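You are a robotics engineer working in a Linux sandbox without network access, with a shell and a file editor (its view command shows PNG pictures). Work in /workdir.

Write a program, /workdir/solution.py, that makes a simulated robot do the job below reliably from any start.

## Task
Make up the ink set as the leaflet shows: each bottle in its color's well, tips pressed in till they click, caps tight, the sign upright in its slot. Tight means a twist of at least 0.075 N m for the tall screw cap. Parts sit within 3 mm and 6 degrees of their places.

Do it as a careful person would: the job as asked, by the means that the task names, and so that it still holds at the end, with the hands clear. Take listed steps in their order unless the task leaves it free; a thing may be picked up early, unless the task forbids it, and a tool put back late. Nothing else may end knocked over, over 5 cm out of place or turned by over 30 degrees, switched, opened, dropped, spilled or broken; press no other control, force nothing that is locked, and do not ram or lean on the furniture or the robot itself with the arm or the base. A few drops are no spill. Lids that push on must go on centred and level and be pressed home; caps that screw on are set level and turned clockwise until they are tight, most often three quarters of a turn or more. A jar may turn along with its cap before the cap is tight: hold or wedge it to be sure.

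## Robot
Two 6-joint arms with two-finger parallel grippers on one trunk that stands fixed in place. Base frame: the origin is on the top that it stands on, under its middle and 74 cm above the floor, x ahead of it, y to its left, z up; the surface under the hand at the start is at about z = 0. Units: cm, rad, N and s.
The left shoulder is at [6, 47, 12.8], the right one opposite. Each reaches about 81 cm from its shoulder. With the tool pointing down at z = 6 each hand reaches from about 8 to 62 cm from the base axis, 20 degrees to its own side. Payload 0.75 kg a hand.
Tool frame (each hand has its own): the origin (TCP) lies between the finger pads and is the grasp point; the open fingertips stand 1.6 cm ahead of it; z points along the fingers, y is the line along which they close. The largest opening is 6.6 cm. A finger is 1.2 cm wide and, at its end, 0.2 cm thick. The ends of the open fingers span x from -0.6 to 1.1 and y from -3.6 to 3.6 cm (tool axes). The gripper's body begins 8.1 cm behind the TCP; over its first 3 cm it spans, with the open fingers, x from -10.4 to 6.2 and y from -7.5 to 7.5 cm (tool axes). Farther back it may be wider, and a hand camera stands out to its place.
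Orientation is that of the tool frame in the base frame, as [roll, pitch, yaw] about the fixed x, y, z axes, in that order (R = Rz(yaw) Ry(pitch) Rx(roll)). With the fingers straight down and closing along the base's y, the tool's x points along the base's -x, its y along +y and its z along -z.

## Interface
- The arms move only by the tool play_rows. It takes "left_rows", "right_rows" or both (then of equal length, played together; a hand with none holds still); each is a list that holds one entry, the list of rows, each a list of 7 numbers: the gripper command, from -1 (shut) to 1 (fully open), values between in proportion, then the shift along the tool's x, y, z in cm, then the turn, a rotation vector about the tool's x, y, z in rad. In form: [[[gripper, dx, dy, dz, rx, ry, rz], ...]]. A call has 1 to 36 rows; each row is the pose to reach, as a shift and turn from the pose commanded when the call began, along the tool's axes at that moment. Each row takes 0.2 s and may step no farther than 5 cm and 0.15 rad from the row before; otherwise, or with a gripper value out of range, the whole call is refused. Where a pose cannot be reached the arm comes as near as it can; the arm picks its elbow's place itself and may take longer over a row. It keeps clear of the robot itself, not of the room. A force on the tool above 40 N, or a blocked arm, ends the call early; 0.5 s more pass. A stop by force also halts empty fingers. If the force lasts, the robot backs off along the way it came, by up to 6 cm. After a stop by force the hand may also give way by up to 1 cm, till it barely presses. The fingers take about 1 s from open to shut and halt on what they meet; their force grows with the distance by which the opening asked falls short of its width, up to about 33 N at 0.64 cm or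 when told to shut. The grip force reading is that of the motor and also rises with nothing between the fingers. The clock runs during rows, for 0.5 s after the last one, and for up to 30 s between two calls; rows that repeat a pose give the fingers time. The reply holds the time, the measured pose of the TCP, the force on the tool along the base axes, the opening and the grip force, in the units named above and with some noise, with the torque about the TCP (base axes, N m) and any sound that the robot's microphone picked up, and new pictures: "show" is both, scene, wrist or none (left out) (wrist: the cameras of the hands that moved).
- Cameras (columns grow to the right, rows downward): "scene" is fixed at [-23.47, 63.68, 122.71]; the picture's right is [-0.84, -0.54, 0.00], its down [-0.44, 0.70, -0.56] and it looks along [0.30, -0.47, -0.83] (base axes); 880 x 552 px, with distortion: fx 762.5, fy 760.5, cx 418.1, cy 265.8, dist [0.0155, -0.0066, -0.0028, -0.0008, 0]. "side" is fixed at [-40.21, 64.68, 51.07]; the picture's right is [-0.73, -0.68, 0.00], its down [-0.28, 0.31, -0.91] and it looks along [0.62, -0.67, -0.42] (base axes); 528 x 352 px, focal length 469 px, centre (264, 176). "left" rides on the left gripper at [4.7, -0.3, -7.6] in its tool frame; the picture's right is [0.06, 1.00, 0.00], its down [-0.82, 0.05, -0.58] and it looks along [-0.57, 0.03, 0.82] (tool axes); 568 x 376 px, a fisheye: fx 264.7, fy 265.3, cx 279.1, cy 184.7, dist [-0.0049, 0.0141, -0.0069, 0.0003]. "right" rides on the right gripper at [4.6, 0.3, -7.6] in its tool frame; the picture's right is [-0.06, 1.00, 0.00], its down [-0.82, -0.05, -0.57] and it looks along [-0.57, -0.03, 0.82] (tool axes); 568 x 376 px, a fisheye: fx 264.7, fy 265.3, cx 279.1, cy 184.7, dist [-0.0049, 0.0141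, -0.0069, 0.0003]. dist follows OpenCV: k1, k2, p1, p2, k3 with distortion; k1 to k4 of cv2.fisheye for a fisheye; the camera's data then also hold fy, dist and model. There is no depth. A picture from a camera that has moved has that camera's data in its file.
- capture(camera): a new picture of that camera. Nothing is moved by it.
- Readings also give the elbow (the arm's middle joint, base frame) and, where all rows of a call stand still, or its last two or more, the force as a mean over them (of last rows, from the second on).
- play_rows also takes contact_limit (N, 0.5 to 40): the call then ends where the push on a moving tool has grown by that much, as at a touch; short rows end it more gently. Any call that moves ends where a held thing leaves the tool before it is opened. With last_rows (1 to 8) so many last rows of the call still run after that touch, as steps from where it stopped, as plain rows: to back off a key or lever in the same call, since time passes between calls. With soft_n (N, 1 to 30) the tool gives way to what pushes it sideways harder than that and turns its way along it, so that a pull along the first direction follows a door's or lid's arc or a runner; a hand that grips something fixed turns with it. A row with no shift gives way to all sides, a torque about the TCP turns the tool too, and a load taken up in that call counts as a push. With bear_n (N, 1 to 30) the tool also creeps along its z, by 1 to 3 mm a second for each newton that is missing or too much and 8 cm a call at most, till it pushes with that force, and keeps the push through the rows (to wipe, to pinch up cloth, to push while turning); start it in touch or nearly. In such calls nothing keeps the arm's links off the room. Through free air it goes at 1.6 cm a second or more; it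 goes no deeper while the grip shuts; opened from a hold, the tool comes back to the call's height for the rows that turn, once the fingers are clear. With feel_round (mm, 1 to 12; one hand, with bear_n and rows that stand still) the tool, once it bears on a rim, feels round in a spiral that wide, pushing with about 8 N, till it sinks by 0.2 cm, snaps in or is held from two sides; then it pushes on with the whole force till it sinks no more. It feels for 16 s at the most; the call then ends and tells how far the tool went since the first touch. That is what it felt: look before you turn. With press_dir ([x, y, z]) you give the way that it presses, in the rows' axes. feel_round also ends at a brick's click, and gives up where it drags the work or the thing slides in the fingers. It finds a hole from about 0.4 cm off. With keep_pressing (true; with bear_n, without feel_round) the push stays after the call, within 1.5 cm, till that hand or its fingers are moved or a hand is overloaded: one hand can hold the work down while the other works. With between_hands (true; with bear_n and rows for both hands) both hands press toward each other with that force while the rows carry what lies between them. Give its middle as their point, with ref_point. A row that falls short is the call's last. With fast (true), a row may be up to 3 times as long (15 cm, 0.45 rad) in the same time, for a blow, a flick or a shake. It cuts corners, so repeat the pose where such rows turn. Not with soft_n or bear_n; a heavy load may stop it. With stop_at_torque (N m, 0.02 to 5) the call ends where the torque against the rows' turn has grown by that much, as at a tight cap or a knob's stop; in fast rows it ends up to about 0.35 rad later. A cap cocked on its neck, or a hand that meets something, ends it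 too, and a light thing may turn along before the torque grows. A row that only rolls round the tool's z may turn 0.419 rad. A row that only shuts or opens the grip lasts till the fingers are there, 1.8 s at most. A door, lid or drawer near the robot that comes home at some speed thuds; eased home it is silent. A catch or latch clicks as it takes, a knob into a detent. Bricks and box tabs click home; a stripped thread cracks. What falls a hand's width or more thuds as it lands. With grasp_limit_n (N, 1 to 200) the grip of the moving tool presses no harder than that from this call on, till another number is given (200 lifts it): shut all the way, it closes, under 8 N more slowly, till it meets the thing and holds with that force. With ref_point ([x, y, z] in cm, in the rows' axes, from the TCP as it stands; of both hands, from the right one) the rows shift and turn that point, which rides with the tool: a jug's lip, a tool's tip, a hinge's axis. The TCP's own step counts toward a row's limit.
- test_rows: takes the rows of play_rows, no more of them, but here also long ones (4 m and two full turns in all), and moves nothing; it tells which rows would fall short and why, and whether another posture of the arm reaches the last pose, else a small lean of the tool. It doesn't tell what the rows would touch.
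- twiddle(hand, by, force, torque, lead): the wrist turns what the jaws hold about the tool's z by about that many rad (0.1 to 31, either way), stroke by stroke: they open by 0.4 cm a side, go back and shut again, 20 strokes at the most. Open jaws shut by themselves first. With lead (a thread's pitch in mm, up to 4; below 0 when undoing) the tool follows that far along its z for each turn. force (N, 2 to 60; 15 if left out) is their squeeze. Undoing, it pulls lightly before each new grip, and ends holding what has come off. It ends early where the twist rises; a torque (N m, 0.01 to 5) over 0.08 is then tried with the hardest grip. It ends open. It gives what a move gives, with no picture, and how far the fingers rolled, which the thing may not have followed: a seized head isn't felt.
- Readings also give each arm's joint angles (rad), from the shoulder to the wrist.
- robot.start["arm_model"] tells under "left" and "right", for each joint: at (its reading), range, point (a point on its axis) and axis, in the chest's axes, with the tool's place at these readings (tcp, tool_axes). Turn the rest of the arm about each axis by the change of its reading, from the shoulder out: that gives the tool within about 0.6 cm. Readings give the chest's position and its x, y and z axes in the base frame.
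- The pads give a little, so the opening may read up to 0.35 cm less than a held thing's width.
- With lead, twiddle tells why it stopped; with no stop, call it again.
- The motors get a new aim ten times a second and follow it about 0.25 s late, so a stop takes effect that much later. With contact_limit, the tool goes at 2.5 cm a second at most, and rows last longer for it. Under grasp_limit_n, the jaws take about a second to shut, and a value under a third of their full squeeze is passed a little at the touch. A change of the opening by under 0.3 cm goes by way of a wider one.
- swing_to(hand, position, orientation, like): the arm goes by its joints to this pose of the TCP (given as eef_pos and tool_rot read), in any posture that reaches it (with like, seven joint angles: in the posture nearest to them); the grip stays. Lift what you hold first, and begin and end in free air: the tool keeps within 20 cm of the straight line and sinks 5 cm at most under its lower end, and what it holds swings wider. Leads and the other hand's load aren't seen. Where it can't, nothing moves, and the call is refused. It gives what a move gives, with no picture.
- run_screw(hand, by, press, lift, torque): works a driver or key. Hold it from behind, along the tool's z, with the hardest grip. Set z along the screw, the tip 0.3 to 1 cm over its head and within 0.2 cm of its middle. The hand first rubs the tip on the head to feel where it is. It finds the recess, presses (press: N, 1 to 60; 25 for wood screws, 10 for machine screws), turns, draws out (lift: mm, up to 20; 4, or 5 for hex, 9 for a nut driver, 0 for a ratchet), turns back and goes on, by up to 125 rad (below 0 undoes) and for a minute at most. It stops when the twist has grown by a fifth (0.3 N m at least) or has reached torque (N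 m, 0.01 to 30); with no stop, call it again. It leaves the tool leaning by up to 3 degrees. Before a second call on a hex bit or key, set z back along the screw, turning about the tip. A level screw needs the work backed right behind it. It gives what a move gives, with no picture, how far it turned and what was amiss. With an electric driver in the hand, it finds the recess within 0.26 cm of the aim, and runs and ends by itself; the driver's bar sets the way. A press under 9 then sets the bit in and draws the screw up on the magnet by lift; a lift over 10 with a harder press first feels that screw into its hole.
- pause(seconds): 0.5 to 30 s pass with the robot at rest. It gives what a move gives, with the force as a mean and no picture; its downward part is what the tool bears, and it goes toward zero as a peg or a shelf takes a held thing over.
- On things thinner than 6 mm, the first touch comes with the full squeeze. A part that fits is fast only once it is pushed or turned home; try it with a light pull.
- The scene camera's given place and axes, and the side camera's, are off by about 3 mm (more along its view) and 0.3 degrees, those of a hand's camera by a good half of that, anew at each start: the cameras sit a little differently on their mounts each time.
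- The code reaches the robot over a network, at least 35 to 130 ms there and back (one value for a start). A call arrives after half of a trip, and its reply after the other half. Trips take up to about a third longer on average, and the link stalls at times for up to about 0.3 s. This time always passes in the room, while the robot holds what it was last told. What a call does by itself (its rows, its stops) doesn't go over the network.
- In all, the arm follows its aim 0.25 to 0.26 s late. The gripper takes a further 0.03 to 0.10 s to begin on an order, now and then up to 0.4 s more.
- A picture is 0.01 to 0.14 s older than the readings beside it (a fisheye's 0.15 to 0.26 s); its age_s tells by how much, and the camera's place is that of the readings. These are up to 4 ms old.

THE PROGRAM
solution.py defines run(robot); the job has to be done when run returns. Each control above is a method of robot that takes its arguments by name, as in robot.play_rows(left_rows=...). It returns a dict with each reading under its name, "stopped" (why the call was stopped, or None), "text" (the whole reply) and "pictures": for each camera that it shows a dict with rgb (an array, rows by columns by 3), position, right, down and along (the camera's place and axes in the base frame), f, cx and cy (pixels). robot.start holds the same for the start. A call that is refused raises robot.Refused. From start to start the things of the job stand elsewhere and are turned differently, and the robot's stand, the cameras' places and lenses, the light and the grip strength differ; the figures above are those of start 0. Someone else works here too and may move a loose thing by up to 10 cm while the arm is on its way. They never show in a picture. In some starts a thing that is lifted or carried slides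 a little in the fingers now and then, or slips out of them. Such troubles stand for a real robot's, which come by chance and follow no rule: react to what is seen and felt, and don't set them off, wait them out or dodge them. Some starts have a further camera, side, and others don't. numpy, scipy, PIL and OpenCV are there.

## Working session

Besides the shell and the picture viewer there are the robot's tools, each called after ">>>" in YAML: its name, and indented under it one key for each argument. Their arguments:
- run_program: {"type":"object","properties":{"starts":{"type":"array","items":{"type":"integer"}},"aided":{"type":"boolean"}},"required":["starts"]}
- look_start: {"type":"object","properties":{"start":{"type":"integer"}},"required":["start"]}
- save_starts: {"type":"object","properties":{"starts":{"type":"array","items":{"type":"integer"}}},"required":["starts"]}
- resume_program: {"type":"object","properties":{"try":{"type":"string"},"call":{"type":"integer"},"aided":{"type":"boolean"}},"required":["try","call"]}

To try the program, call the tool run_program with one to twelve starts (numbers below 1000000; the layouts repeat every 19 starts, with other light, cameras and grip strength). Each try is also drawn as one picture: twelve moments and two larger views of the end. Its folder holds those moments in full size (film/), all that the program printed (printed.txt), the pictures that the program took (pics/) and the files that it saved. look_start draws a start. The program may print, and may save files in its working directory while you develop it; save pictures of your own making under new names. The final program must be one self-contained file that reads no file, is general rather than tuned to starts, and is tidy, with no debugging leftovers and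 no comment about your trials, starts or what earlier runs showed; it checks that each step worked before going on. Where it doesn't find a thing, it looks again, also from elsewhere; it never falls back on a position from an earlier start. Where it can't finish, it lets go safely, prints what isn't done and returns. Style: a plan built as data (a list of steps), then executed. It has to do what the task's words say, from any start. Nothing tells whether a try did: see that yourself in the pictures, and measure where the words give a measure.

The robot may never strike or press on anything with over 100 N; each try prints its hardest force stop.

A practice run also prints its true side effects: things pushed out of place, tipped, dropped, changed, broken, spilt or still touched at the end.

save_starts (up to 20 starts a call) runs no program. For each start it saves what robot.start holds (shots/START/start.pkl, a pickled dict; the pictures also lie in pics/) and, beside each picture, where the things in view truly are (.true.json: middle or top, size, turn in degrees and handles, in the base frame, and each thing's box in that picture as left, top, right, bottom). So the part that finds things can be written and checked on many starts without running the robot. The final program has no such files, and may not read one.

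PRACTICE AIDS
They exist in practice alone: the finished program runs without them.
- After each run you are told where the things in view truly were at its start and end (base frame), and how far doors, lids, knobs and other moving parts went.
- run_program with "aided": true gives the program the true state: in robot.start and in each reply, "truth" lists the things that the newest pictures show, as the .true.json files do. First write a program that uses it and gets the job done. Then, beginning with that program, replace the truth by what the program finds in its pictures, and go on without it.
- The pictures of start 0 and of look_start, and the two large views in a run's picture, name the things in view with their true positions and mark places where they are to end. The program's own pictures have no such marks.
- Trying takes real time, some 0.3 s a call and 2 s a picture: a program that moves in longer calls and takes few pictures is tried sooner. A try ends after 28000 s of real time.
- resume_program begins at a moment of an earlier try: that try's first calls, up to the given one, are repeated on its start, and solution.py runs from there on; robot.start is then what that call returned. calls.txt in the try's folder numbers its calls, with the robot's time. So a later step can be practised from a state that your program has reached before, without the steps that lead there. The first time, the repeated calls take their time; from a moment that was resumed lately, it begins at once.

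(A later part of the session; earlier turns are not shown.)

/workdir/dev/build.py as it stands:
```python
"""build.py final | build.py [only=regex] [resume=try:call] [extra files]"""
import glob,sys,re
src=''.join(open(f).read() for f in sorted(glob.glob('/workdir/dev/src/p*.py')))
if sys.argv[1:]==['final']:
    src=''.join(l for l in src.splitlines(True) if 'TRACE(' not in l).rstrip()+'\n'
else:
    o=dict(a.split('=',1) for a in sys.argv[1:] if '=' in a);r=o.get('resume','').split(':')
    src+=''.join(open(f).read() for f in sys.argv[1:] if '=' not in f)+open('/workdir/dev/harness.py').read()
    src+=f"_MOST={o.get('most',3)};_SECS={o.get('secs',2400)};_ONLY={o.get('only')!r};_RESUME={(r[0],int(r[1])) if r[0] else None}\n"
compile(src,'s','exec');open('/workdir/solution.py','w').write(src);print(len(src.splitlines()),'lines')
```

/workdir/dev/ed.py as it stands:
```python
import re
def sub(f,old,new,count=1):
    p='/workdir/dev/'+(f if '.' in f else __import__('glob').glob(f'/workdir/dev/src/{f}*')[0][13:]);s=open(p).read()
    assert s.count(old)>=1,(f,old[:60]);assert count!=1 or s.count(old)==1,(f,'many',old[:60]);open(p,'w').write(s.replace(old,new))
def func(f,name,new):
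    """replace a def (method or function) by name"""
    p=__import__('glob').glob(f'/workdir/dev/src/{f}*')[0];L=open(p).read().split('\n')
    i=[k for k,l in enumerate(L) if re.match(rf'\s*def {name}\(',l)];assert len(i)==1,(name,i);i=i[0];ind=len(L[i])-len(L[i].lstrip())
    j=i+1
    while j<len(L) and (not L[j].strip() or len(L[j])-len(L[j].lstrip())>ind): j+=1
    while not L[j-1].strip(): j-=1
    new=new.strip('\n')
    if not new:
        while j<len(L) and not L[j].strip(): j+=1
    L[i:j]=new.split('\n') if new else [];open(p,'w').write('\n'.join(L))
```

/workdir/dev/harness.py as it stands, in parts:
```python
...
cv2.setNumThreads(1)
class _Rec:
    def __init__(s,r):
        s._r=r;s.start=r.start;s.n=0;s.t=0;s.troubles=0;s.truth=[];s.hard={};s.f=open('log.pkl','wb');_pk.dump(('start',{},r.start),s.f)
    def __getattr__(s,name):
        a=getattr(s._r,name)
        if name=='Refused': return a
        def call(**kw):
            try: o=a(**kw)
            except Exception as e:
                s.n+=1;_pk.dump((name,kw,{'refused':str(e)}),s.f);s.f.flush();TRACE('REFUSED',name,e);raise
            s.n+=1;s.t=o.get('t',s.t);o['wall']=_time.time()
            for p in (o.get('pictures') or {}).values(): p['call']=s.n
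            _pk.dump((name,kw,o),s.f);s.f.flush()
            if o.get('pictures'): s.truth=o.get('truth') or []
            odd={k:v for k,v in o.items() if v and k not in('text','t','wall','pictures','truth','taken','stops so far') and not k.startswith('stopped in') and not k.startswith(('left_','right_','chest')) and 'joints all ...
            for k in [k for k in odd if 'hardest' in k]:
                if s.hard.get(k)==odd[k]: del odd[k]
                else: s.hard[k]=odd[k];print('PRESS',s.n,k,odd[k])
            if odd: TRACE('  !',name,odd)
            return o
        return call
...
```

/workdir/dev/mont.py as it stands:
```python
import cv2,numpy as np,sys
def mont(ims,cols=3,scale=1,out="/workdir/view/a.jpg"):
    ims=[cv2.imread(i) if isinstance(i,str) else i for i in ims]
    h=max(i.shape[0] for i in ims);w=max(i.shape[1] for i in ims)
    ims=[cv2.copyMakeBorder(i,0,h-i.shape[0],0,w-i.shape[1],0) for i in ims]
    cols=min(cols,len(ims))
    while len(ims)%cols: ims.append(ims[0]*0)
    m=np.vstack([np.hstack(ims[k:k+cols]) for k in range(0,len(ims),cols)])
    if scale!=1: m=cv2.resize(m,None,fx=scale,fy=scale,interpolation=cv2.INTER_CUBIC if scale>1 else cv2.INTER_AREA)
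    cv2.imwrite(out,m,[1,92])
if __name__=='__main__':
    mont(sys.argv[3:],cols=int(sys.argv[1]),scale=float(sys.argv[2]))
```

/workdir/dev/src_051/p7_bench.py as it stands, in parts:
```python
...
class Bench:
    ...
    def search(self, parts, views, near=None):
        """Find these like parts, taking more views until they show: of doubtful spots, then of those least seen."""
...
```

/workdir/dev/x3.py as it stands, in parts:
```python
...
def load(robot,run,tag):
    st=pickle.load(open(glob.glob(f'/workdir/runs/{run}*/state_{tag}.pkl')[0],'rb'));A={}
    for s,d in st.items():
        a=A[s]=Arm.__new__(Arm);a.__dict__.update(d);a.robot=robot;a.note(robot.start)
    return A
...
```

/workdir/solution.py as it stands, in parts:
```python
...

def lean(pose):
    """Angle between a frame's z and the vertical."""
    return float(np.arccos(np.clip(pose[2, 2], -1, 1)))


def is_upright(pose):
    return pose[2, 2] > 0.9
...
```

View /workdir/view/ends.jpg

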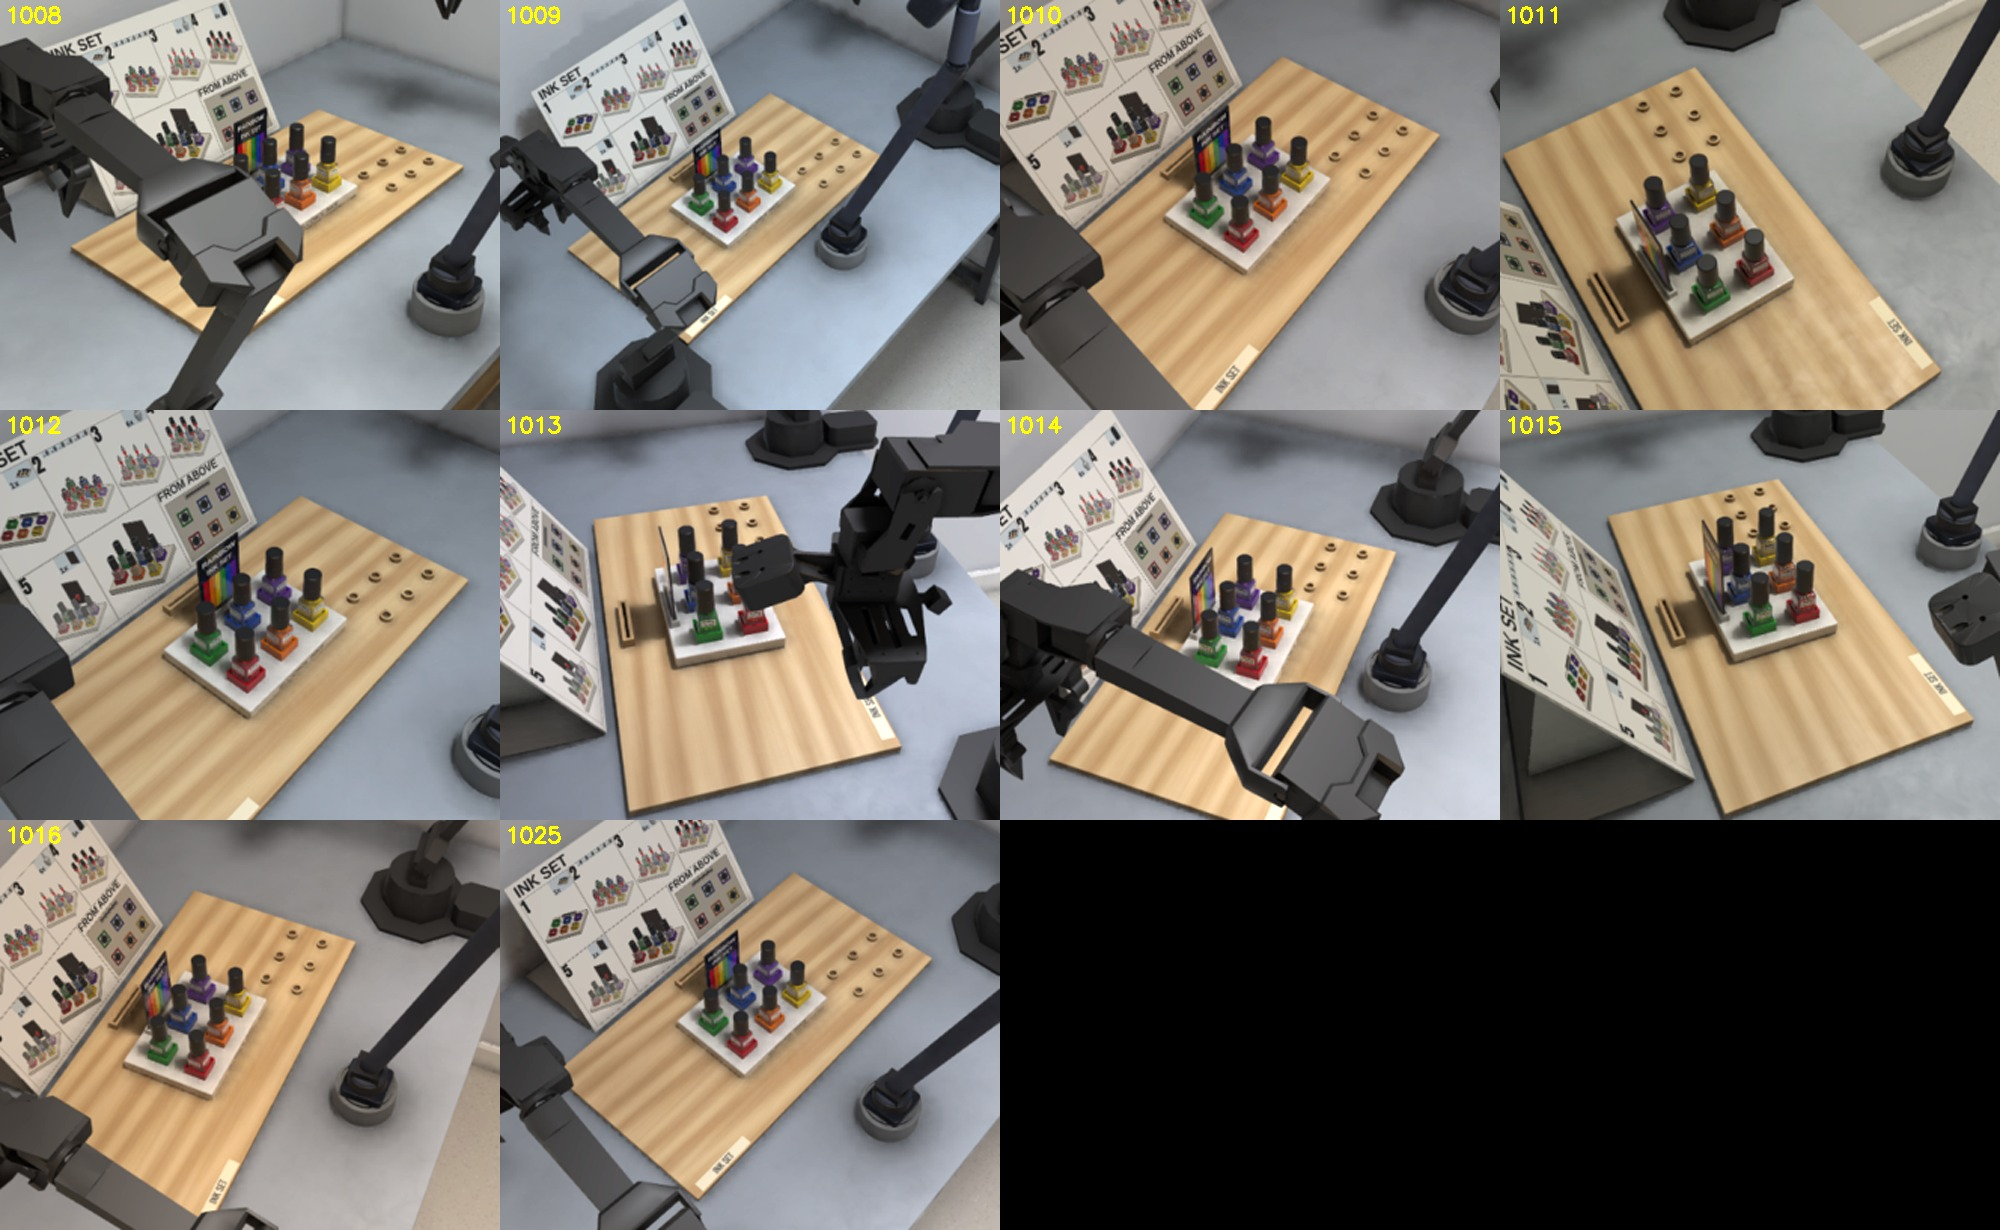

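View /workdir/start0/pics/000_scene.png

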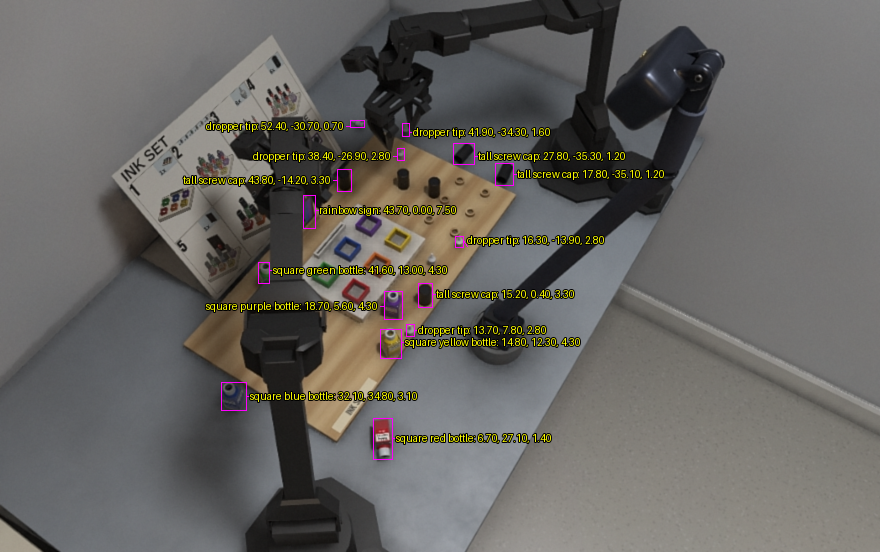

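```bash
cd /workdir; cat > dev/t50.py <<'E'
import sys,glob,re,numpy as np
for d in sorted(glob.glob(f'/workdir/runs/{sys.argv[1]}_*')):
    cur=np.zeros(2);out=[];last=cur;step=None
    for l in open(d+'/trace.txt'):
        m=re.search(r'sum \[\s*(\S+)\s+(\S+?)\s*\]',l)
        if m: cur=np.array(m.groups(),float)
        if 'STEP' in l:
            if np.linalg.norm(cur-last)>0.8: out.append(f'{step}:{np.round(cur-last,1)}')
            last=cur;step=' '.join(l.split()[3:5])
    print(d[-8:],np.round(cur,1),' '.join(out))
E
python dev/t50.py 044; python - <<'E'
import json,glob
names=set()
for f in glob.glob('/workdir/shots/*/pics/*.true.json'):
    j=json.load(open(f)); 
    for t in (j if isinstance(j,list) else j.get('things',[])): names.add((t['name'],tuple(sorted(t))))
print(names)
E
```

```text
start127 [ 0.1 -0.2] green cap:[-0.5  1. ] purple cap:[ 0.1 -0.8]
start128 [-1.7  1.5] green bottle:[-1.3  0.7] blue tip:[ 1.1 -0.2] orange tip:[-1.   0.2] purple tip:[ 0.8 -0.3] yellow tip:[-0.2 -0.9] green cap:[-0.9  1.6] purple cap:[ 0.6 -0.8] sign in:[-0.8  0.6]
start129 [-0.4  0.8] sign in:[0.3 1.1] sign in:[-0.  -0.8]
start130 [-0.1  0.1] green tip:[0.5 1.1] red tip:[-0.5 -0.8] green cap:[-0.  1.] sign in:[0.7 0.6]
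start131 [-0.2  0.1] 
start133 [0. 1.] blue tip:[0.4 0.7] yellow cap:[-0.9 -0.5] sign in:[0.7 0.7]
start135 [-0.  -0.4] purple tip:[ 0.5 -0.8] green cap:[-0.8  1. ] purple cap:[ 0.5 -1.9]
start143 [-0.8  0.2] purple bottle:[-0.  -0.9]
start144 [-2.4  1.8] red bottle:[-2.3  2.8] purple tip:[ 0.9 -1.1] yellow tip:[-0.7  0.8] green cap:[0.1 1. ] purple cap:[-0.5 -1.2]
start145 [-0.4  0.3] green cap:[0.4 1. ] purple cap:[-0.8 -0.6]
{('square orange bottle', ('box', 'centre', 'foot_top_z', 'name', 'size', 'tilt', 'yaw')), ('square purple bottle', ('box', 'centre', 'foot_top_z', 'name', 'size', 'tilt', 'yaw')), ('square green bottle', ('centre', 'foot_top_z', 'name', 'size', 'tilt', 'yaw')), ('tall screw cap', ('box', 'centre', 'foot_top_z', 'name', 'size', 'tilt', 'yaw')), ('square red bottle', ('centre', 'foot_top_z', 'name', 'size', 'tilt', 'yaw')), ('square green bottle', ('box', 'centre', 'foot_top_z', 'name', 'size', 'tilt', 'yaw')), ('square yellow bottle', ('centre', 'foot_top_z', 'name', 'size', 'tilt', 'yaw')), ('square yellow bottle', ('box', 'centre', 'foot_top_z', 'name', 'size', 'tilt', 'yaw')), ('square purple bottle', ('centre', 'foot_top_z', 'name', 'size', 'tilt', 'yaw')), ('square red bottle', ('box', 'centre', 'foot_top_z', 'name', 'size', 'tilt', 'yaw')), ('rainbow sign', ('centre', 'foot_top_z', 'name', 'size', 'tilt', 'yaw')), ('square blue bottle', ('centre', 'foot_top_z', 'name', 'size', 'tilt', 'yaw')), ('rainbow sign', ('box', 'centre', 'foot_top_z', 'name', 'size', 'tilt', 'yaw')), ('dropper tip', ('centre', 'foot_top_z', 'name', 'size', 'tilt', 'yaw')), ('square orange bottle', ('centre', 'foot_top_z', 'name', 'size', 'tilt', 'yaw')), ('square blue bottle', ('box', 'centre', 'foot_top_z', 'name', 'size', 'tilt', 'yaw')), ('tall screw cap', ('centre',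 'foot_top_z', 'name', 'size', 'tilt', 'yaw')), ('dropper tip', ('box', 'centre', 'foot_top_z', 'name', 'size', 'tilt', 'yaw'))}
```

```bash
cd /workdir/dev; cat > e34.py <<'E'
from ed import *
L='''def lean(pose):
    """Angle between a frame's z and the vertical."""
    return float(np.arccos(np.clip(pose[2, 2], -1, 1)))


'''
sub('p1',L,'')
s=open('harness.py').read().replace('class _Rec:',L+'class _Rec:');open('harness.py','w').write(s)
E
python e34.py; grep -n 'lean' lib.py | head -3; python build.py most=12 secs=5000 && cd /tmp/x_start1 && python /workdir/solution.py && echo ok; python -c "
import random;random.seed(5)
print([19*random.randrange(100,50000)+k for k in (0,10,11,12,13,14,15,16,17,1,7,18)])"
```

```text
2012 lines
ok
[777518, 319970, 925558, 448336, 861644, 923205, 813804, 661900, 38017, 581686, 312006, 810007]
```

>>> run_program:
  starts: [777518,319970,925558,448336,861644,923205,813804,661900,38017,581686]
  aided: true

```text
start 777518: the program ran to its end; ended at 4421 s after 1562 calls; force stops 1, the hardest at 48 N; side effects: none; picture: runs/052_start777518/film.png
truly, at the start (base frame, cm): square red bottle middle [6.7, 27.1, 1.4], turned -142.0 degrees; square orange bottle middle [32.2, 17.0, 4.3], turned 25.0 degrees; square yellow bottle middle [14.8, 12.3, 4.3], turned 62.0 degrees; square green bottle middle [41.6, 13.0, 4.3], turned -118.0 degrees; square blue bottle middle [32.1, 34.8, 3.1], turned 109.0 degrees; square purple bottle middle [18.7, 5.6, 4.3], turned -162.0 degrees; rainbow sign middle [43.7, 0.0, 7.5], turned -90.0 degrees; dropper tip middle [52.4, -30.7, 0.7], turned -84.0 degrees; tall screw cap middle [27.8, -35.3, 1.2], turned 179.0 degrees; dropper tip middle [38.4, -26.9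, 2.8], turned 88.0 degrees; tall screw cap middle [15.2, 0.4, 3.3], turned 111.0 degrees; dropper tip middle [16.3, -13.9, 2.8], turned -81.0 degrees; tall screw cap middle [17.8, -35.1, 1.2], turned 11.0 degrees; dropper tip middle [13.7, 7.8, 2.8], turned 30.0 degrees; tall screw cap middle [43.8, -14.2, 3.3], turned -12.0 degrees; dropper tip middle [41.9, -34.3, 1.6], turned -55.0 degrees
truly, at the end (base frame, cm): square red bottle middle [26.1, 7.0, 6.3], turned 178.0 degrees; square orange bottle middle [26.0, 0.0, 6.3], turned -2.0 degrees; square yellow bottle middle [26.0, -7.1, 6.3], turned 90.0 degrees; square green bottle middle [32.9, 6.9, 6.3], turned 178.0 degrees; square blue bottle middle [32.9, 0.0, 6.3], turned 90.0 degrees; square purple bottle middle [32.8, -8.3, 6.2], turned -90.0 degrees; rainbow sign middle [37.0, -0.1, 9.5], turned -90.0 degrees; dropper tip middle [32.8, -12.1, 8.1], turned -24.0 degrees; tall screw cap middle [32.9, -3.8, 7.0], turned -39.0 degrees; tall screw cap middle [32.9, 6.9, 10.3], turned 156.0 degrees; tall screw cap middle [34.3, -3.9, 4.4], turned 93.0 degrees; tall screw cap middle [26.1, 7.0, 10.3], turned 8.0 degrees; dropper tip middle [26.0, -7.1, 10.3], turned -61.0 degrees; tall screw cap middle [32.9, 0.0, 10.3], turned -7.0 degrees; tall screw cap middle [26.0, 0.0, 10.3], turned 72.0 degrees
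orange cap tight: the cap is not as it was
purple cap tight: the cap was not between the fingers
purple cap tight: the cap was not between the fingers
purple cap tight: no cap is to be found
purple cap tight: no cap is to be found
Not done: purple cap tight
yellow cap tight: no cap is to be found
yellow cap tight: no cap is to be found
Not done: yellow cap tight
real 4407 cpu 1163 calls 1562

start 319970: the program ran to its end; ended at 2266 s after 1403 calls; force stops 0; side effects: none; picture: runs/052_start319970/film.png
truly, at the start (base frame, cm): square red bottle middle [43.7, 40.8, 3.1], turned -115.0 degrees; square orange bottle middle [21.0, -9.6, 4.3], turned -93.0 degrees; square yellow bottle middle [33.1, 29.4, 4.3], turned 32.0 degrees; square green bottle middle [34.2, 34.6, 4.3], turned -85.0 degrees; square blue bottle middle [20.1, 19.6, 4.3], turned 117.0 degrees; square purple bottle middle [14.8, 30.1, 4.3], turned 135.0 degrees; rainbow sign middle [43.7, 5.0, 7.5], turned -90.0 degrees; dropper tip middle [8.6, 12.8, 1.6], turned 29.0 degrees; tall screw cap middle [47.9, -29.5, 1.2], turned -157.0 degrees; dropper tip middle [14.3, 7.6, 2.8], turned 51.0 degrees; tall screw cap middle [26.6, -14.3, 3.3], turned 103.0 degrees; dropper tip middle [15.2, 1.4, 2.8], turned -9.0 degrees; tall screw cap middle [50.5, -22.8, 1.2], turned -94.0 degrees; dropper tip middle [21.7, -31.3, 1.6], turned 72.0 degrees; tall screw cap middle [39.5, -23.1, 3.3], turned 86.0 degrees; dropper tip middle [45.9, -15.0, 2.8], turned 82.0 degrees
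truly, at the end (base frame, cm): square red bottle middle [26.0, 12.1, 6.3], turned 178.0 degrees; square orange bottle middle [32.3, 1.4, 6.3], turned -91.0 degrees; square yellow bottle middle [25.9, -1.9, 6.3], turned -2.0 degrees; square green bottle middle [32.8, 12.1, 6.3], turned -92.0 degrees; square blue bottle middle [32.8, 5.1, 6.3], turned 88.0 degrees; square purple bottle middle [32.7, -1.9, 6.3], turned -92.0 degrees; rainbow sign middle [36.9, 5.1, 9.5], turned -90.0 degrees; dropper tip middle [32.8, 12.1, 10.3], turned 72.0 degrees; tall screw cap middle [47.9, -29.5, 1.2], turned -157.0 degrees; dropper tip middle [26.0, 12.1, 10.3], turned 70.0 degrees; tall screw cap middle [26.0, 12.1, 10.3], turned 171.0 degrees; dropper tip middle [32.8, 5.1, 10.3], turned 13.0 degrees; tall screw cap middle [32.7, -1.9, 10.3], turned -67.0 degrees; dropper tip middle [21.7, -31.3, 1.6], turned 72.0 degrees; tall screw cap middle [25.9, -1.9, 10.3], turned 106.0 degrees; dropper tip middle [32.7, -1.9, 10.3], turned -138.0 degrees
orange tip clicked in: the tip does not go in
orange tip clicked in: the tip does not go in
orange tip clicked in: the tip does not go in
orange tip clicked in: the tip does not go in
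orange tip clicked in: the tip does not go in
orange tip clicked in: the tip does not go in
orange tip clicked in: the tip does not go in
orange tip clicked in: the tip does not go in
Not done: orange tip clicked in
Not done: orange cap tight
real 2581 cpu 207 calls 1403

start 925558: the program ran to its end; ended at 1678 s after 836 calls; force stops 0; side effects: none; picture: runs/052_start925558/film.png
truly, at the start (base frame, cm): square red bottle middle [2.1, 21.5, 1.4], turned -108.0 degrees; square orange bottle middle [21.1, 36.4, 4.3], turned -81.0 degrees; square yellow bottle middle [12.2, 30.4, 4.3], turned 164.0 degrees; square green bottle middle [40.2, 39.8, 3.1], turned -64.0 degrees; square blue bottle middle [39.1, 18.6, 4.3], turned 144.0 degrees; square purple bottle middle [41.5, 31.6, 4.3], turned 94.0 degrees; rainbow sign middle [38.7, 5.0, 7.5], turned -90.0 degrees; dropper tip middle [7.2, -29.1, 1.6], turned 152.0 degrees; tall screw cap middle [35.3, -16.7, 3.3], turned 57.0 degrees; dropper tip middle [14.9, 12.6, 2.8], turned 1.0 degrees; tall screw cap middle [27.2, -32.5, 2.1], turned 149.0 degrees; dropper tip middle [39.9, -17.7, 2.8], turned 55.0 degrees; tall screw cap middle [6.4, -24.7, 2.1], turned -57.0 degrees; dropper tip middle [34.0, -29.3, 1.6], turned 144.0 degrees; tall screw cap middle [10.5, -18.0, 3.3], turned -118.0 degrees; dropper tip middle [40.4, -10.0, 2.8], turned -135.0 degrees
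truly, at the end (base frame, cm): square red bottle middle [21.0, 12.0, 6.3], turned 88.0 degrees; square orange bottle middle [21.0, 5.0, 6.3], turned 178.0 degrees; square yellow bottle middle [21.0, -2.0, 6.3], turned 178.0 degrees; square green bottle middle [27.8, 12.0, 6.3], turned 179.0 degrees; square blue bottle middle [27.8, 5.0, 6.3], turned 178.0 degrees; square purple bottle middle [27.8, -2.0, 6.3], turned -2.0 degrees; rainbow sign middle [32.0, 5.0, 9.5], turned -90.0 degrees; dropper tip middle [27.8, -2.0, 10.3], turned -120.0 degrees; tall screw cap middle [27.8, 12.0, 10.3], turned 123.0 degrees; dropper tip middle [27.8, 12.0, 10.3], turned -69.0 degrees; tall screw cap middle [21.0, -2.0, 10.3], turned 170.0 degrees; dropper tip middle [27.8, 5.0, 10.3], turned 76.0 degrees; tall screw cap middle [27.8, 5.0, 10.3], turned 77.0 degrees; tall screw cap middle [21.0, 12.0, 10.3], turned -76.0 degrees; dropper tip middle [21.0, 12.0, 10.3], turned -92.0 degrees; tall screw cap middle [21.0, 5.0, 10.3], turned -19.0 degrees
green cap tight: the cap is not as it was
real 2227 cpu 260 calls 836

start 448336: the program ran to its end; ended at 1568 s after 912 calls; force stops 0; side effects: none; picture: runs/052_start448336/film.png
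truly, at the start (base frame, cm): square red bottle middle [25.2, 19.1, 4.3], turned -110.0 degrees; square orange bottle middle [22.6, -4.5, 4.3], turned -105.0 degrees; square yellow bottle middle [15.4, 27.1, 3.1], turned -106.0 degrees; square green bottle middle [39.8, 33.2, 4.3], turned 11.0 degrees; square blue bottle middle [32.1, 20.9, 4.3], turned -43.0 degrees; square purple bottle middle [48.5, 40.9, 3.1], turned -138.0 degrees; rainbow sign middle [48.7, 5.0, 7.5], turned -90.0 degrees; dropper tip middle [36.7, -29.0, 1.6], turned -45.0 degrees; tall screw cap middle [16.2, -26.6, 2.1], turned -33.0 degrees; dropper tip middle [32.8, -15.7, 2.8], turned 33.0 degrees; tall screw cap middle [50.0, -20.8, 3.3], turned -98.0 degrees; dropper tip middle [24.6, -29.7, 1.6], turned 46.0 degrees; tall screw cap middle [20.9, -25.3, 3.3], turned -99.0 degrees; dropper tip middle [37.9, -17.7, 2.8], turned 96.0 degrees; tall screw cap middle [31.0, -29.7, 2.1], turned -138.0 degrees; dropper tip middle [23.8, 4.3, 2.8], turned -5.0 degrees
truly, at the end (base frame, cm): square red bottle middle [31.0, 12.0, 6.3], turned 179.0 degrees; square orange bottle middle [31.0, 5.0, 6.3], turned -92.0 degrees; square yellow bottle middle [31.0, -2.0, 6.3], turned -92.0 degrees; square green bottle middle [37.8, 12.0, 6.3], turned -92.0 degrees; square blue bottle middle [37.8, 5.0, 6.3], turned -92.0 degrees; square purple bottle middle [37.8, -2.0, 6.3], turned 179.0 degrees; rainbow sign middle [42.0, 5.0, 9.5], turned -90.0 degrees; tall screw cap middle [37.8, -2.0, 10.3], turned 100.0 degrees; dropper tip middle [37.8, 5.0, 10.3], turned 98.0 degrees; tall screw cap middle [37.8, 5.0, 10.3], turned -34.0 degrees; tall screw cap middle [31.0, 5.0, 10.3], turned -34.0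 degrees; tall screw cap middle [31.0, -2.0, 10.3], turned -116.0 degrees; dropper tip middle [37.8, 12.0, 10.3], turned -30.0 degrees; tall screw cap middle [37.8, 12.0, 10.3], turned 39.0 degrees; dropper tip middle [31.1, 12.1, 10.4], turned -63.0 degrees; tall screw cap middle [31.0, 12.0, 10.3], turned -85.0 degrees
real 2137 cpu 184 calls 912

start 861644: the program ran to its end; ended at 1416 s after 794 calls; force stops 0; side effects: none; picture: runs/052_start861644/film.png
truly, at the start (base frame, cm): square red bottle middle [30.9, 38.6, 3.1], turned 164.0 degrees; square orange bottle middle [38.8, 19.0, 4.3], turned -93.0 degrees; square yellow bottle middle [31.5, 29.9, 4.3], turned -139.0 degrees; square green bottle middle [10.4, 25.0, 4.3], turned -113.0 degrees; square blue bottle middle [4.5, 29.9, 1.4], turned -175.0 degrees; square purple bottle middle [19.0, 22.3, 4.3], turned 134.0 degrees; rainbow sign middle [38.7, 5.0, 7.5], turned -90.0 degrees; dropper tip middle [10.3, 17.2, 2.8], turned 155.0 degrees; tall screw cap middle [16.3, -11.5, 3.3], turned -19.0 degrees; dropper tip middle [40.2, -22.5, 2.8], turned -102.0 degrees; tall screw cap middle [39.4, 14.4, 3.3], turned -49.0 degrees; dropper tip middle [34.5, -17.8, 2.8], turned -77.0 degrees; tall screw cap middle [4.5, -17.7, 1.2], turned -90.0 degrees; dropper tip middle [8.4, 10.9, 2.8], turned 21.0 degrees; tall screw cap middle [36.0, -32.2, 2.1], turned -102.0 degrees; dropper tip middle [35.7, -13.4, 2.8], turned 63.0 degrees
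truly, at the end (base frame, cm): square red bottle middle [20.8, 12.2, 6.3], turned 88.0 degrees; square orange bottle middle [20.9, 5.2, 6.3], turned 88.0 degrees; square yellow bottle middle [20.9, -1.8, 6.3], turned 178.0 degrees; square green bottle middle [27.6, 12.2, 6.3], turned -92.0 degrees; square blue bottle middle [27.7, 5.2, 6.3], turned 178.0 degrees; square purple bottle middle [27.6, -1.8, 6.3], turned 90.0 degrees; rainbow sign middle [31.9, 5.3, 9.5], turned -90.0 degrees; dropper tip middle [27.6, 12.2, 10.3], turned -161.0 degrees; tall screw cap middle [27.7, 5.2, 10.3], turned 24.0 degrees; dropper tip middle [27.6, -1.8, 10.3], turned -57.0 degrees; tall screw cap middle [27.6, 12.2, 10.3], turned -73.0 degrees; dropper tip middle [20.9, 5.2, 10.3], turned -56.0 degrees; tall screw cap middle [20.9, 5.2, 10.3], turned 171.0 degrees; dropper tip middle [20.9, 12.2, 10.3], turned 41.0 degrees; tall screw cap middle [20.9, -1.8, 10.3], turned -59.0 degrees; dropper tip middle [27.7, 5.2, 10.3], turned 85.0 degrees
real 1896 cpu 162 calls 794

start 923205: the program ran to its end; ended at 1627 s after 868 calls; force stops 0; side effects: none; picture: runs/052_start923205/film.png
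truly, at the start (base frame, cm): square red bottle middle [13.5, 23.8, 4.3], turned -17.0 degrees; square orange bottle middle [8.3, 13.2, 4.3], turned -29.0 degrees; square yellow bottle middle [34.7, 28.3, 4.3], turned 108.0 degrees; square green bottle middle [24.8, 40.1, 1.4], turned -38.0 degrees; square blue bottle middle [18.0, 36.0, 4.3], turned -82.0 degrees; square purple bottle middle [8.9, 7.1, 4.3], turned -14.0 degrees; rainbow sign middle [38.7, 5.0, 7.5], turned -90.0 degrees; dropper tip middle [14.5, 14.7, 2.8], turned 152.0 degrees; tall screw cap middle [25.0, -24.7, 3.3], turned 127.0 degrees; dropper tip middle [28.0, -32.4, 1.6], turned -57.0 degrees; tall screw cap middle [44.1, -18.9, 2.1], turned -174.0 degrees; dropper tip middle [13.2, -6.3, 2.8], turned 43.0 degrees; tall screw cap middle [32.1, -10.0, 3.3], turned 68.0 degrees; dropper tip middle [38.3, 12.0, 2.8], turned -123.0 degrees; tall screw cap middle [21.8, -29.1, 2.1], turned -178.0 degrees; dropper tip middle [38.4, -3.0, 2.8], turned -101.0 degrees
truly, at the end (base frame, cm): square red bottle middle [21.0, 12.0, 6.3], turned -2.0 degrees; square orange bottle middle [21.0, 5.0, 6.3], turned -2.0 degrees; square yellow bottle middle [21.0, -2.0, 6.3], turned 89.0 degrees; square green bottle middle [27.8, 12.0, 6.3], turned -1.0 degrees; square blue bottle middle [27.8, 5.0, 6.3], turned 179.0 degrees; square purple bottle middle [27.8, -2.0, 6.3], turned -1.0 degrees; rainbow sign middle [32.0, 5.1, 9.5], turned -90.0 degrees; dropper tip middle [27.8, 12.0, 10.3], turned 85.0 degrees; tall screw cap middle [27.8, 5.0, 10.3], turned 149.0 degrees; dropper tip middle [21.0, -2.0, 10.3], turned 9.0 degrees; tall screw cap middle [21.0, 12.0, 10.3], turned 163.0 degrees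; dropper tip middle [21.0, 5.0, 10.3], turned 88.0 degrees; tall screw cap middle [27.8, 12.0, 10.3], turned 112.0 degrees; dropper tip middle [21.0, 12.0, 10.3], turned -56.0 degrees; tall screw cap middle [27.8, -2.0, 10.3], turned -156.0 degrees; tall screw cap middle [21.0, -2.0, 10.3], turned -78.0 degrees
green bottle in its well: the green bottle is not as it was
sign in its slot: the sign leans
real 2153 cpu 202 calls 868

start 813804: the program ran to its end; ended at 1483 s after 948 calls; force stops 0; side effects: none; picture: runs/052_start813804/film.png
truly, at the start (base frame, cm): square red bottle middle [43.6, 35.6, 3.1], turned 146.0 degrees; square orange bottle middle [34.2, 23.9, 4.3], turned -164.0 degrees; square yellow bottle middle [51.6, 30.1, 4.3], turned -139.0 degrees; square green bottle middle [48.2, 17.1, 4.3], turned 91.0 degrees; square blue bottle middle [48.5, 9.5, 4.3], turned 115.0 degrees; square purple bottle middle [19.8, 14.5, 4.3], turned -146.0 degrees; rainbow sign middle [48.7, 0.0, 7.5], turned -90.0 degrees; dropper tip middle [31.2, -28.6, 2.8], turned -114.0 degrees; tall screw cap middle [49.4, -19.1, 3.3], turned -155.0 degrees; dropper tip middle [44.8, -36.0, 1.6], turned 176.0 degrees; tall screw cap middle [34.2, -15.8, 3.3], turned 61.0 degrees; dropper tip middle [24.1, 1.2, 2.8], turned -143.0 degrees; tall screw cap middle [13.7, -25.3, 2.1], turned -129.0 degrees; dropper tip middle [36.0, -36.6, 1.6], turned 57.0 degrees; tall screw cap middle [18.7, -36.0, 2.1], turned 142.0 degrees; dropper tip middle [24.0, 9.4, 2.8], turned 164.0 degrees
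truly, at the end (base frame, cm): square red bottle middle [31.0, 7.1, 6.3], turned 88.0 degrees; square orange bottle middle [31.0, 0.1, 6.3], turned 180.0 degrees; square yellow bottle middle [30.9, -6.9, 6.3], turned 178.0 degrees; square green bottle middle [37.8, 7.1, 6.3], turned -1.0 degrees; square blue bottle middle [37.8, 0.0, 6.3], turned 90.0 degrees; square purple bottle middle [37.7, -6.9, 6.3], turned -91.0 degrees; rainbow sign middle [42.0, 0.0, 9.5], turned -90.0 degrees; tall screw cap middle [37.8, 0.0, 10.3], turned -133.0 degrees; tall screw cap middle [37.8, 7.1, 10.3], turned 37.0 degrees; tall screw cap middle [31.0, 0.1, 10.3], turned 165.0 degrees; tall screw cap middle [37.7, -6.9, 10.3], turned 163.0 degrees; tall screw cap middle [30.9, -6.9, 10.3], turned -65.0 degrees; tall screw cap middle [31.0, 7.1, 10.3], turned -115.0 degrees
yellow cap tight: the cap is not as it was
real 1981 cpu 160 calls 948

start 661900: the program ran to its end; ended at 1416 s after 782 calls; force stops 0; side effects: none; picture: runs/052_start661900/film.png
truly, at the start (base frame, cm): square red bottle middle [36.7, 20.2, 4.3], turned 28.0 degrees; square orange bottle middle [16.0, -1.7, 4.3], turned -37.0 degrees; square yellow bottle middle [26.3, 28.2, 4.3], turned 10.0 degrees; square green bottle middle [15.9, 13.7, 4.3], turned 50.0 degrees; square blue bottle middle [49.5, 30.6, 3.1], turned 104.0 degrees; square purple bottle middle [20.3, 40.6, 3.1], turned 103.0 degrees; rainbow sign middle [43.7, 5.0, 7.5], turned -90.0 degrees; dropper tip middle [31.2, -29.0, 1.6], turned 7.0 degrees; tall screw cap middle [10.6, -19.7, 2.1], turned -137.0 degrees; dropper tip middle [32.9, -9.5, 2.8], turned 167.0 degrees; tall screw cap middle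 [22.3, -29.8, 2.1], turned -97.0 degrees; dropper tip middle [24.7, -9.0, 2.8], turned -58.0 degrees; tall screw cap middle [29.7, -18.4, 3.3], turned -47.0 degrees; dropper tip middle [41.2, 5.8, 2.8], turned -115.0 degrees; tall screw cap middle [46.6, -25.1, 3.3], turned 16.0 degrees; dropper tip middle [40.5, -26.4, 2.8], turned -21.0 degrees
truly, at the end (base frame, cm): square red bottle middle [26.0, 12.0, 6.3], turned -92.0 degrees; square orange bottle middle [26.0, 5.0, 6.3], turned -92.0 degrees; square yellow bottle middle [26.0, -2.0, 6.3], turned -92.0 degrees; square green bottle middle [32.8, 12.0, 6.3], turned -1.0 degrees; square blue bottle middle [32.8, 5.0, 6.3], turned -92.0 degrees; square purple bottle middle [32.8, -2.0, 6.3], turned -91.0 degrees; rainbow sign middle [37.0, 5.1, 9.5], turned -90.0 degrees; tall screw cap middle [32.8, 5.0, 10.3], turned -93.0 degrees; tall screw cap middle [32.8, -2.0, 10.3], turned -77.0 degrees; tall screw cap middle [26.0, 12.0, 10.3], turned 20.0 degrees; tall screw cap middle [26.0, 5.0, 10.3], turned 59.0 degrees; tall screw cap middle [32.8, 12.0, 10.3], turned -68.0 degrees; tall screw cap middle [26.0, -2.0, 10.3], turned -31.0 degrees
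real 1846 cpu 152 calls 782

start 38017: the program ran to its end; ended at 1764 s after 1010 calls; force stops 0; side effects: none; picture: runs/052_start38017/film.png
truly, at the start (base frame, cm): square red bottle middle [38.1, 29.2, 4.3], turned 149.0 degrees; square orange bottle middle [18.5, 27.7, 4.3], turned -153.0 degrees; square yellow bottle middle [35.7, 24.5, 4.3], turned 4.0 degrees; square green bottle middle [8.6, 16.6, 4.3], turned 129.0 degrees; square blue bottle middle [23.6, -8.4, 4.3], turned -91.0 degrees; square purple bottle middle [27.7, 41.5, 1.4], turned -176.0 degrees; rainbow sign middle [38.7, 5.0, 7.5], turned -90.0 degrees; dropper tip middle [12.7, -5.3, 2.8], turned -119.0 degrees; tall screw cap middle [23.7, 21.5, 3.3], turned -9.0 degrees; dropper tip middle [10.4, -13.2, 2.8], turned 37.0 degrees; tall screw cap middle [11.9, -19.3, 3.3], turned 10.0 degrees; dropper tip middle [6.7, -23.1, 1.6], turned -144.0 degrees; tall screw cap middle [38.0, -16.6, 3.3], turned 61.0 degrees; dropper tip middle [36.9, -7.7, 2.8], turned -55.0 degrees; tall screw cap middle [40.4, -26.4, 3.3], turned 6.0 degrees; dropper tip middle [6.3, -11.8, 1.6], turned -23.0 degrees
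truly, at the end (base frame, cm): square red bottle middle [21.0, 12.0, 6.3], turned -1.0 degrees; square orange bottle middle [21.0, 4.9, 6.3], turned 179.0 degrees; square yellow bottle middle [21.0, -2.0, 6.3], turned -92.0 degrees; square green bottle middle [27.8, 12.0, 6.3], turned 88.0 degrees; square blue bottle middle [27.8, 5.0, 6.3], turned -92.0 degrees; square purple bottle middle [27.8, -2.0, 6.3], turned 88.0 degrees; rainbow sign middle [32.0, 4.9, 9.5], turned -90.0 degrees; tall screw cap middle [27.8, 12.0, 10.3], turned -77.0 degrees; tall screw cap middle [27.8, 5.0, 10.3], turned 17.0 degrees; dropper tip middle [27.8, -2.0, 10.3], turned -77.0 degrees; tall screw cap middle [21.0, 12.0, 10.3], turned 126.0 degrees; tall screw cap middle [27.8, -2.0, 10.3], turned 50.0 degrees; dropper tip middle [27.8, 5.0, 10.3], turned -136.0 degrees; tall screw cap middle [21.0, 4.9, 10.3], turned 37.0 degrees; dropper tip middle [21.0, -2.0, 10.3], turned 161.0 degrees; tall screw cap middle [21.0, -2.0, 10.3], turned 84.0 degrees
blue cap tight: the cap is not as it was
sign in its slot: the sign leans
sign in its slot: the sign leans
real 2269 cpu 188 calls 1010

start 581686: the program ran to its end; ended at 1399 s after 787 calls; force stops 0; side effects: none; picture: runs/052_start581686/film.png
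truly, at the start (base frame, cm): square red bottle middle [33.2, 15.9, 4.3], turned 170.0 degrees; square orange bottle middle [44.4, 9.5, 4.3], turned -19.0 degrees; square yellow bottle middle [21.4, 9.0, 4.3], turned -119.0 degrees; square green bottle middle [32.8, 29.3, 3.1], turned -123.0 degrees; square blue bottle middle [46.0, 30.8, 1.4], turned 174.0 degrees; square purple bottle middle [12.0, 17.2, 1.4], turned 73.0 degrees; rainbow sign middle [48.7, -5.0, 7.5], turned -90.0 degrees; dropper tip middle [27.3, -33.4, 2.8], turned 166.0 degrees; tall screw cap middle [22.1, -7.0, 3.3], turned 83.0 degrees; dropper tip middle [51.1, -24.9, 2.8], turned -91.0 degrees; tall screw cap middle [13.6, -26.1, 2.1], turned -79.0 degrees; dropper tip middle [32.1, -32.2, 2.8], turned 150.0 degrees; tall screw cap middle [50.1, -29.7, 3.3], turned -47.0 degrees; dropper tip middle [20.4, -19.8, 2.8], turned 160.0 degrees; tall screw cap middle [31.8, -21.5, 3.3], turned 10.0 degrees; dropper tip middle [45.6, -41.3, 0.7], turned -180.0 degrees
truly, at the end (base frame, cm): square red bottle middle [30.9, 2.1, 6.3], turned 88.0 degrees; square orange bottle middle [31.0, -4.9, 6.3], turned -91.0 degrees; square yellow bottle middle [31.0, -11.9, 6.3], turned -91.0 degrees; square green bottle middle [37.7, 2.1, 6.3], turned 178.0 degrees; square blue bottle middle [37.8, -4.9, 6.3], turned -90.0 degrees; square purple bottle middle [37.8, -11.9, 6.3], turned 89.0 degrees; rainbow sign middle [41.9, -4.9, 9.5], turned -90.0 degrees; tall screw cap middle [37.7, 2.1, 10.3], turned 59.0 degrees; dropper tip middle [37.8, -4.9, 10.3], turned -113.0 degrees; tall screw cap middle [37.8, -4.9, 10.3], turned -99.0 degrees; dropper tip middle [31.0, -4.9, 10.3], turned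 -166.0 degrees; tall screw cap middle [37.8, -11.9, 10.3], turned -71.0 degrees; tall screw cap middle [30.9, 2.1, 10.3], turned -82.0 degrees; dropper tip middle [31.0, -11.9, 10.3], turned -93.0 degrees; tall screw cap middle [31.0, -11.9, 10.3], turned 90.0 degrees; tall screw cap middle [31.0, -4.9, 10.3], turned -74.0 degrees
real 1835 cpu 169 calls 787
```

```bash
cd /workdir; for d in runs/052_*; do echo == $d; grep -E 'TROUBLE|BLOCKED|thud|crack|out of reach' $d/trace.txt | cut -c1-150 | head -12; grep RESULT $d/trace.txt | awk '{printf "%s %s, ", $5,$6}'; echo; done; python dev/t50.py 052 | cut -c1-200
```

```text
== runs/052_start319970
[435 788s] BLOCKED
[457 815s] BLOCKED
[466 823s] TROUBLE the tip does not go in 
[536 918s] TROUBLE the tip does not go in 
[607 1014s] TROUBLE the tip does not go in 
[682 1114s] TROUBLE the tip does not go in 
[758 1214s] TROUBLE the tip does not go in 
[833 1316s] TROUBLE the tip does not go in 
[905 1414s] TROUBLE the tip does not go in 
[979 1516s] TROUBLE the tip does not go in 
held 4.2, held -0.31, free -0.2, 
== runs/052_start38017
[625 1051s] TROUBLE the cap is not as it was 
[901 1551s] TROUBLE the sign leans 
[945 1639s] TROUBLE the sign leans 
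held 1.25, free 1.83, held -1.06, free -2.11, held 0.43, free -0.02, 
== runs/052_start448336
held 1.79, held -2.1, held -0.11, free 0.15, 
== runs/052_start581686
held -0.88, free -0.12, 
== runs/052_start661900
held 0.01, free 0.08, 
== runs/052_start777518
[463 837s] BLOCKED
[668 1198s] TROUBLE the cap is not as it was 
[796 1427s] TROUBLE the cap was not between the fingers 
[912 1840s] TROUBLE the cap was not between the fingers 
[1060 2458s] TROUBLE no cap is to be found 
[1201 3056s] TROUBLE no cap is to be found 
[1340 3660s] TROUBLE no cap is to be found 
[1479 4258s] TROUBLE no cap is to be found 
held 0.38, free 0.09, 
== runs/052_start813804
[834 1273s] TROUBLE the cap is not as it was 
held -4.37, held -0.1, free -0.01, 
== runs/052_start861644
held -3.47, held 0.12, free 0.05, 
== runs/052_start923205
[49 205s] TROUBLE the green bottle is not as it was 
[816 1523s] TROUBLE the sign leans 
held 3.26, held -0.98, free -1.72, held 2.21, held 0.19, free -0.06, 
== runs/052_start925558
[396 730s] TROUBLE the cap is not as it was 
held 1.66, held -0.75, free 0.1, 
rt319970 [-0.6  0.3] green tip:[-0.3  0.8] orange tip:[-0.9  0.1]
art38017 [-0.2 -0.7] red tip:[-0.7 -0.4] purple cap:[ 0.2 -0.8]
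rt448336 [-0.4 -0.4] green cap:[0.4 1.1] purple cap:[-0.6 -1.1]
rt581686 [-0.6  1.1] green cap:[-1.   0.1] blue cap:[ 1.1 -0.5] purple cap:[ 1.  -0.6] yellow cap:[-0.9 -0.1] sign in:[-0.   1.2]
rt661900 [-0.1  0.1] 
rt777518 [ 0.4 -0.1] 
rt813804 [-0.2  0.4] purple cap:[ 1.4 -0.6] yellow cap:[-0.9 -0.3] sign in:[0.3 0.9]
rt861644 [-1.4  2. ] blue bottle:[-1.   1.4]
rt923205 [-0.2 -0.3] blue tip:[ 1.3 -0.4] orange tip:[-1.1  0.5] green cap:[-0.7  0.8] purple cap:[ 1.4 -0.9]
rt925558 [ 0.1 -0.4] purple tip:[ 1.  -1.1] green cap:[0.  1.6] purple cap:[-0.5 -1.4]
```

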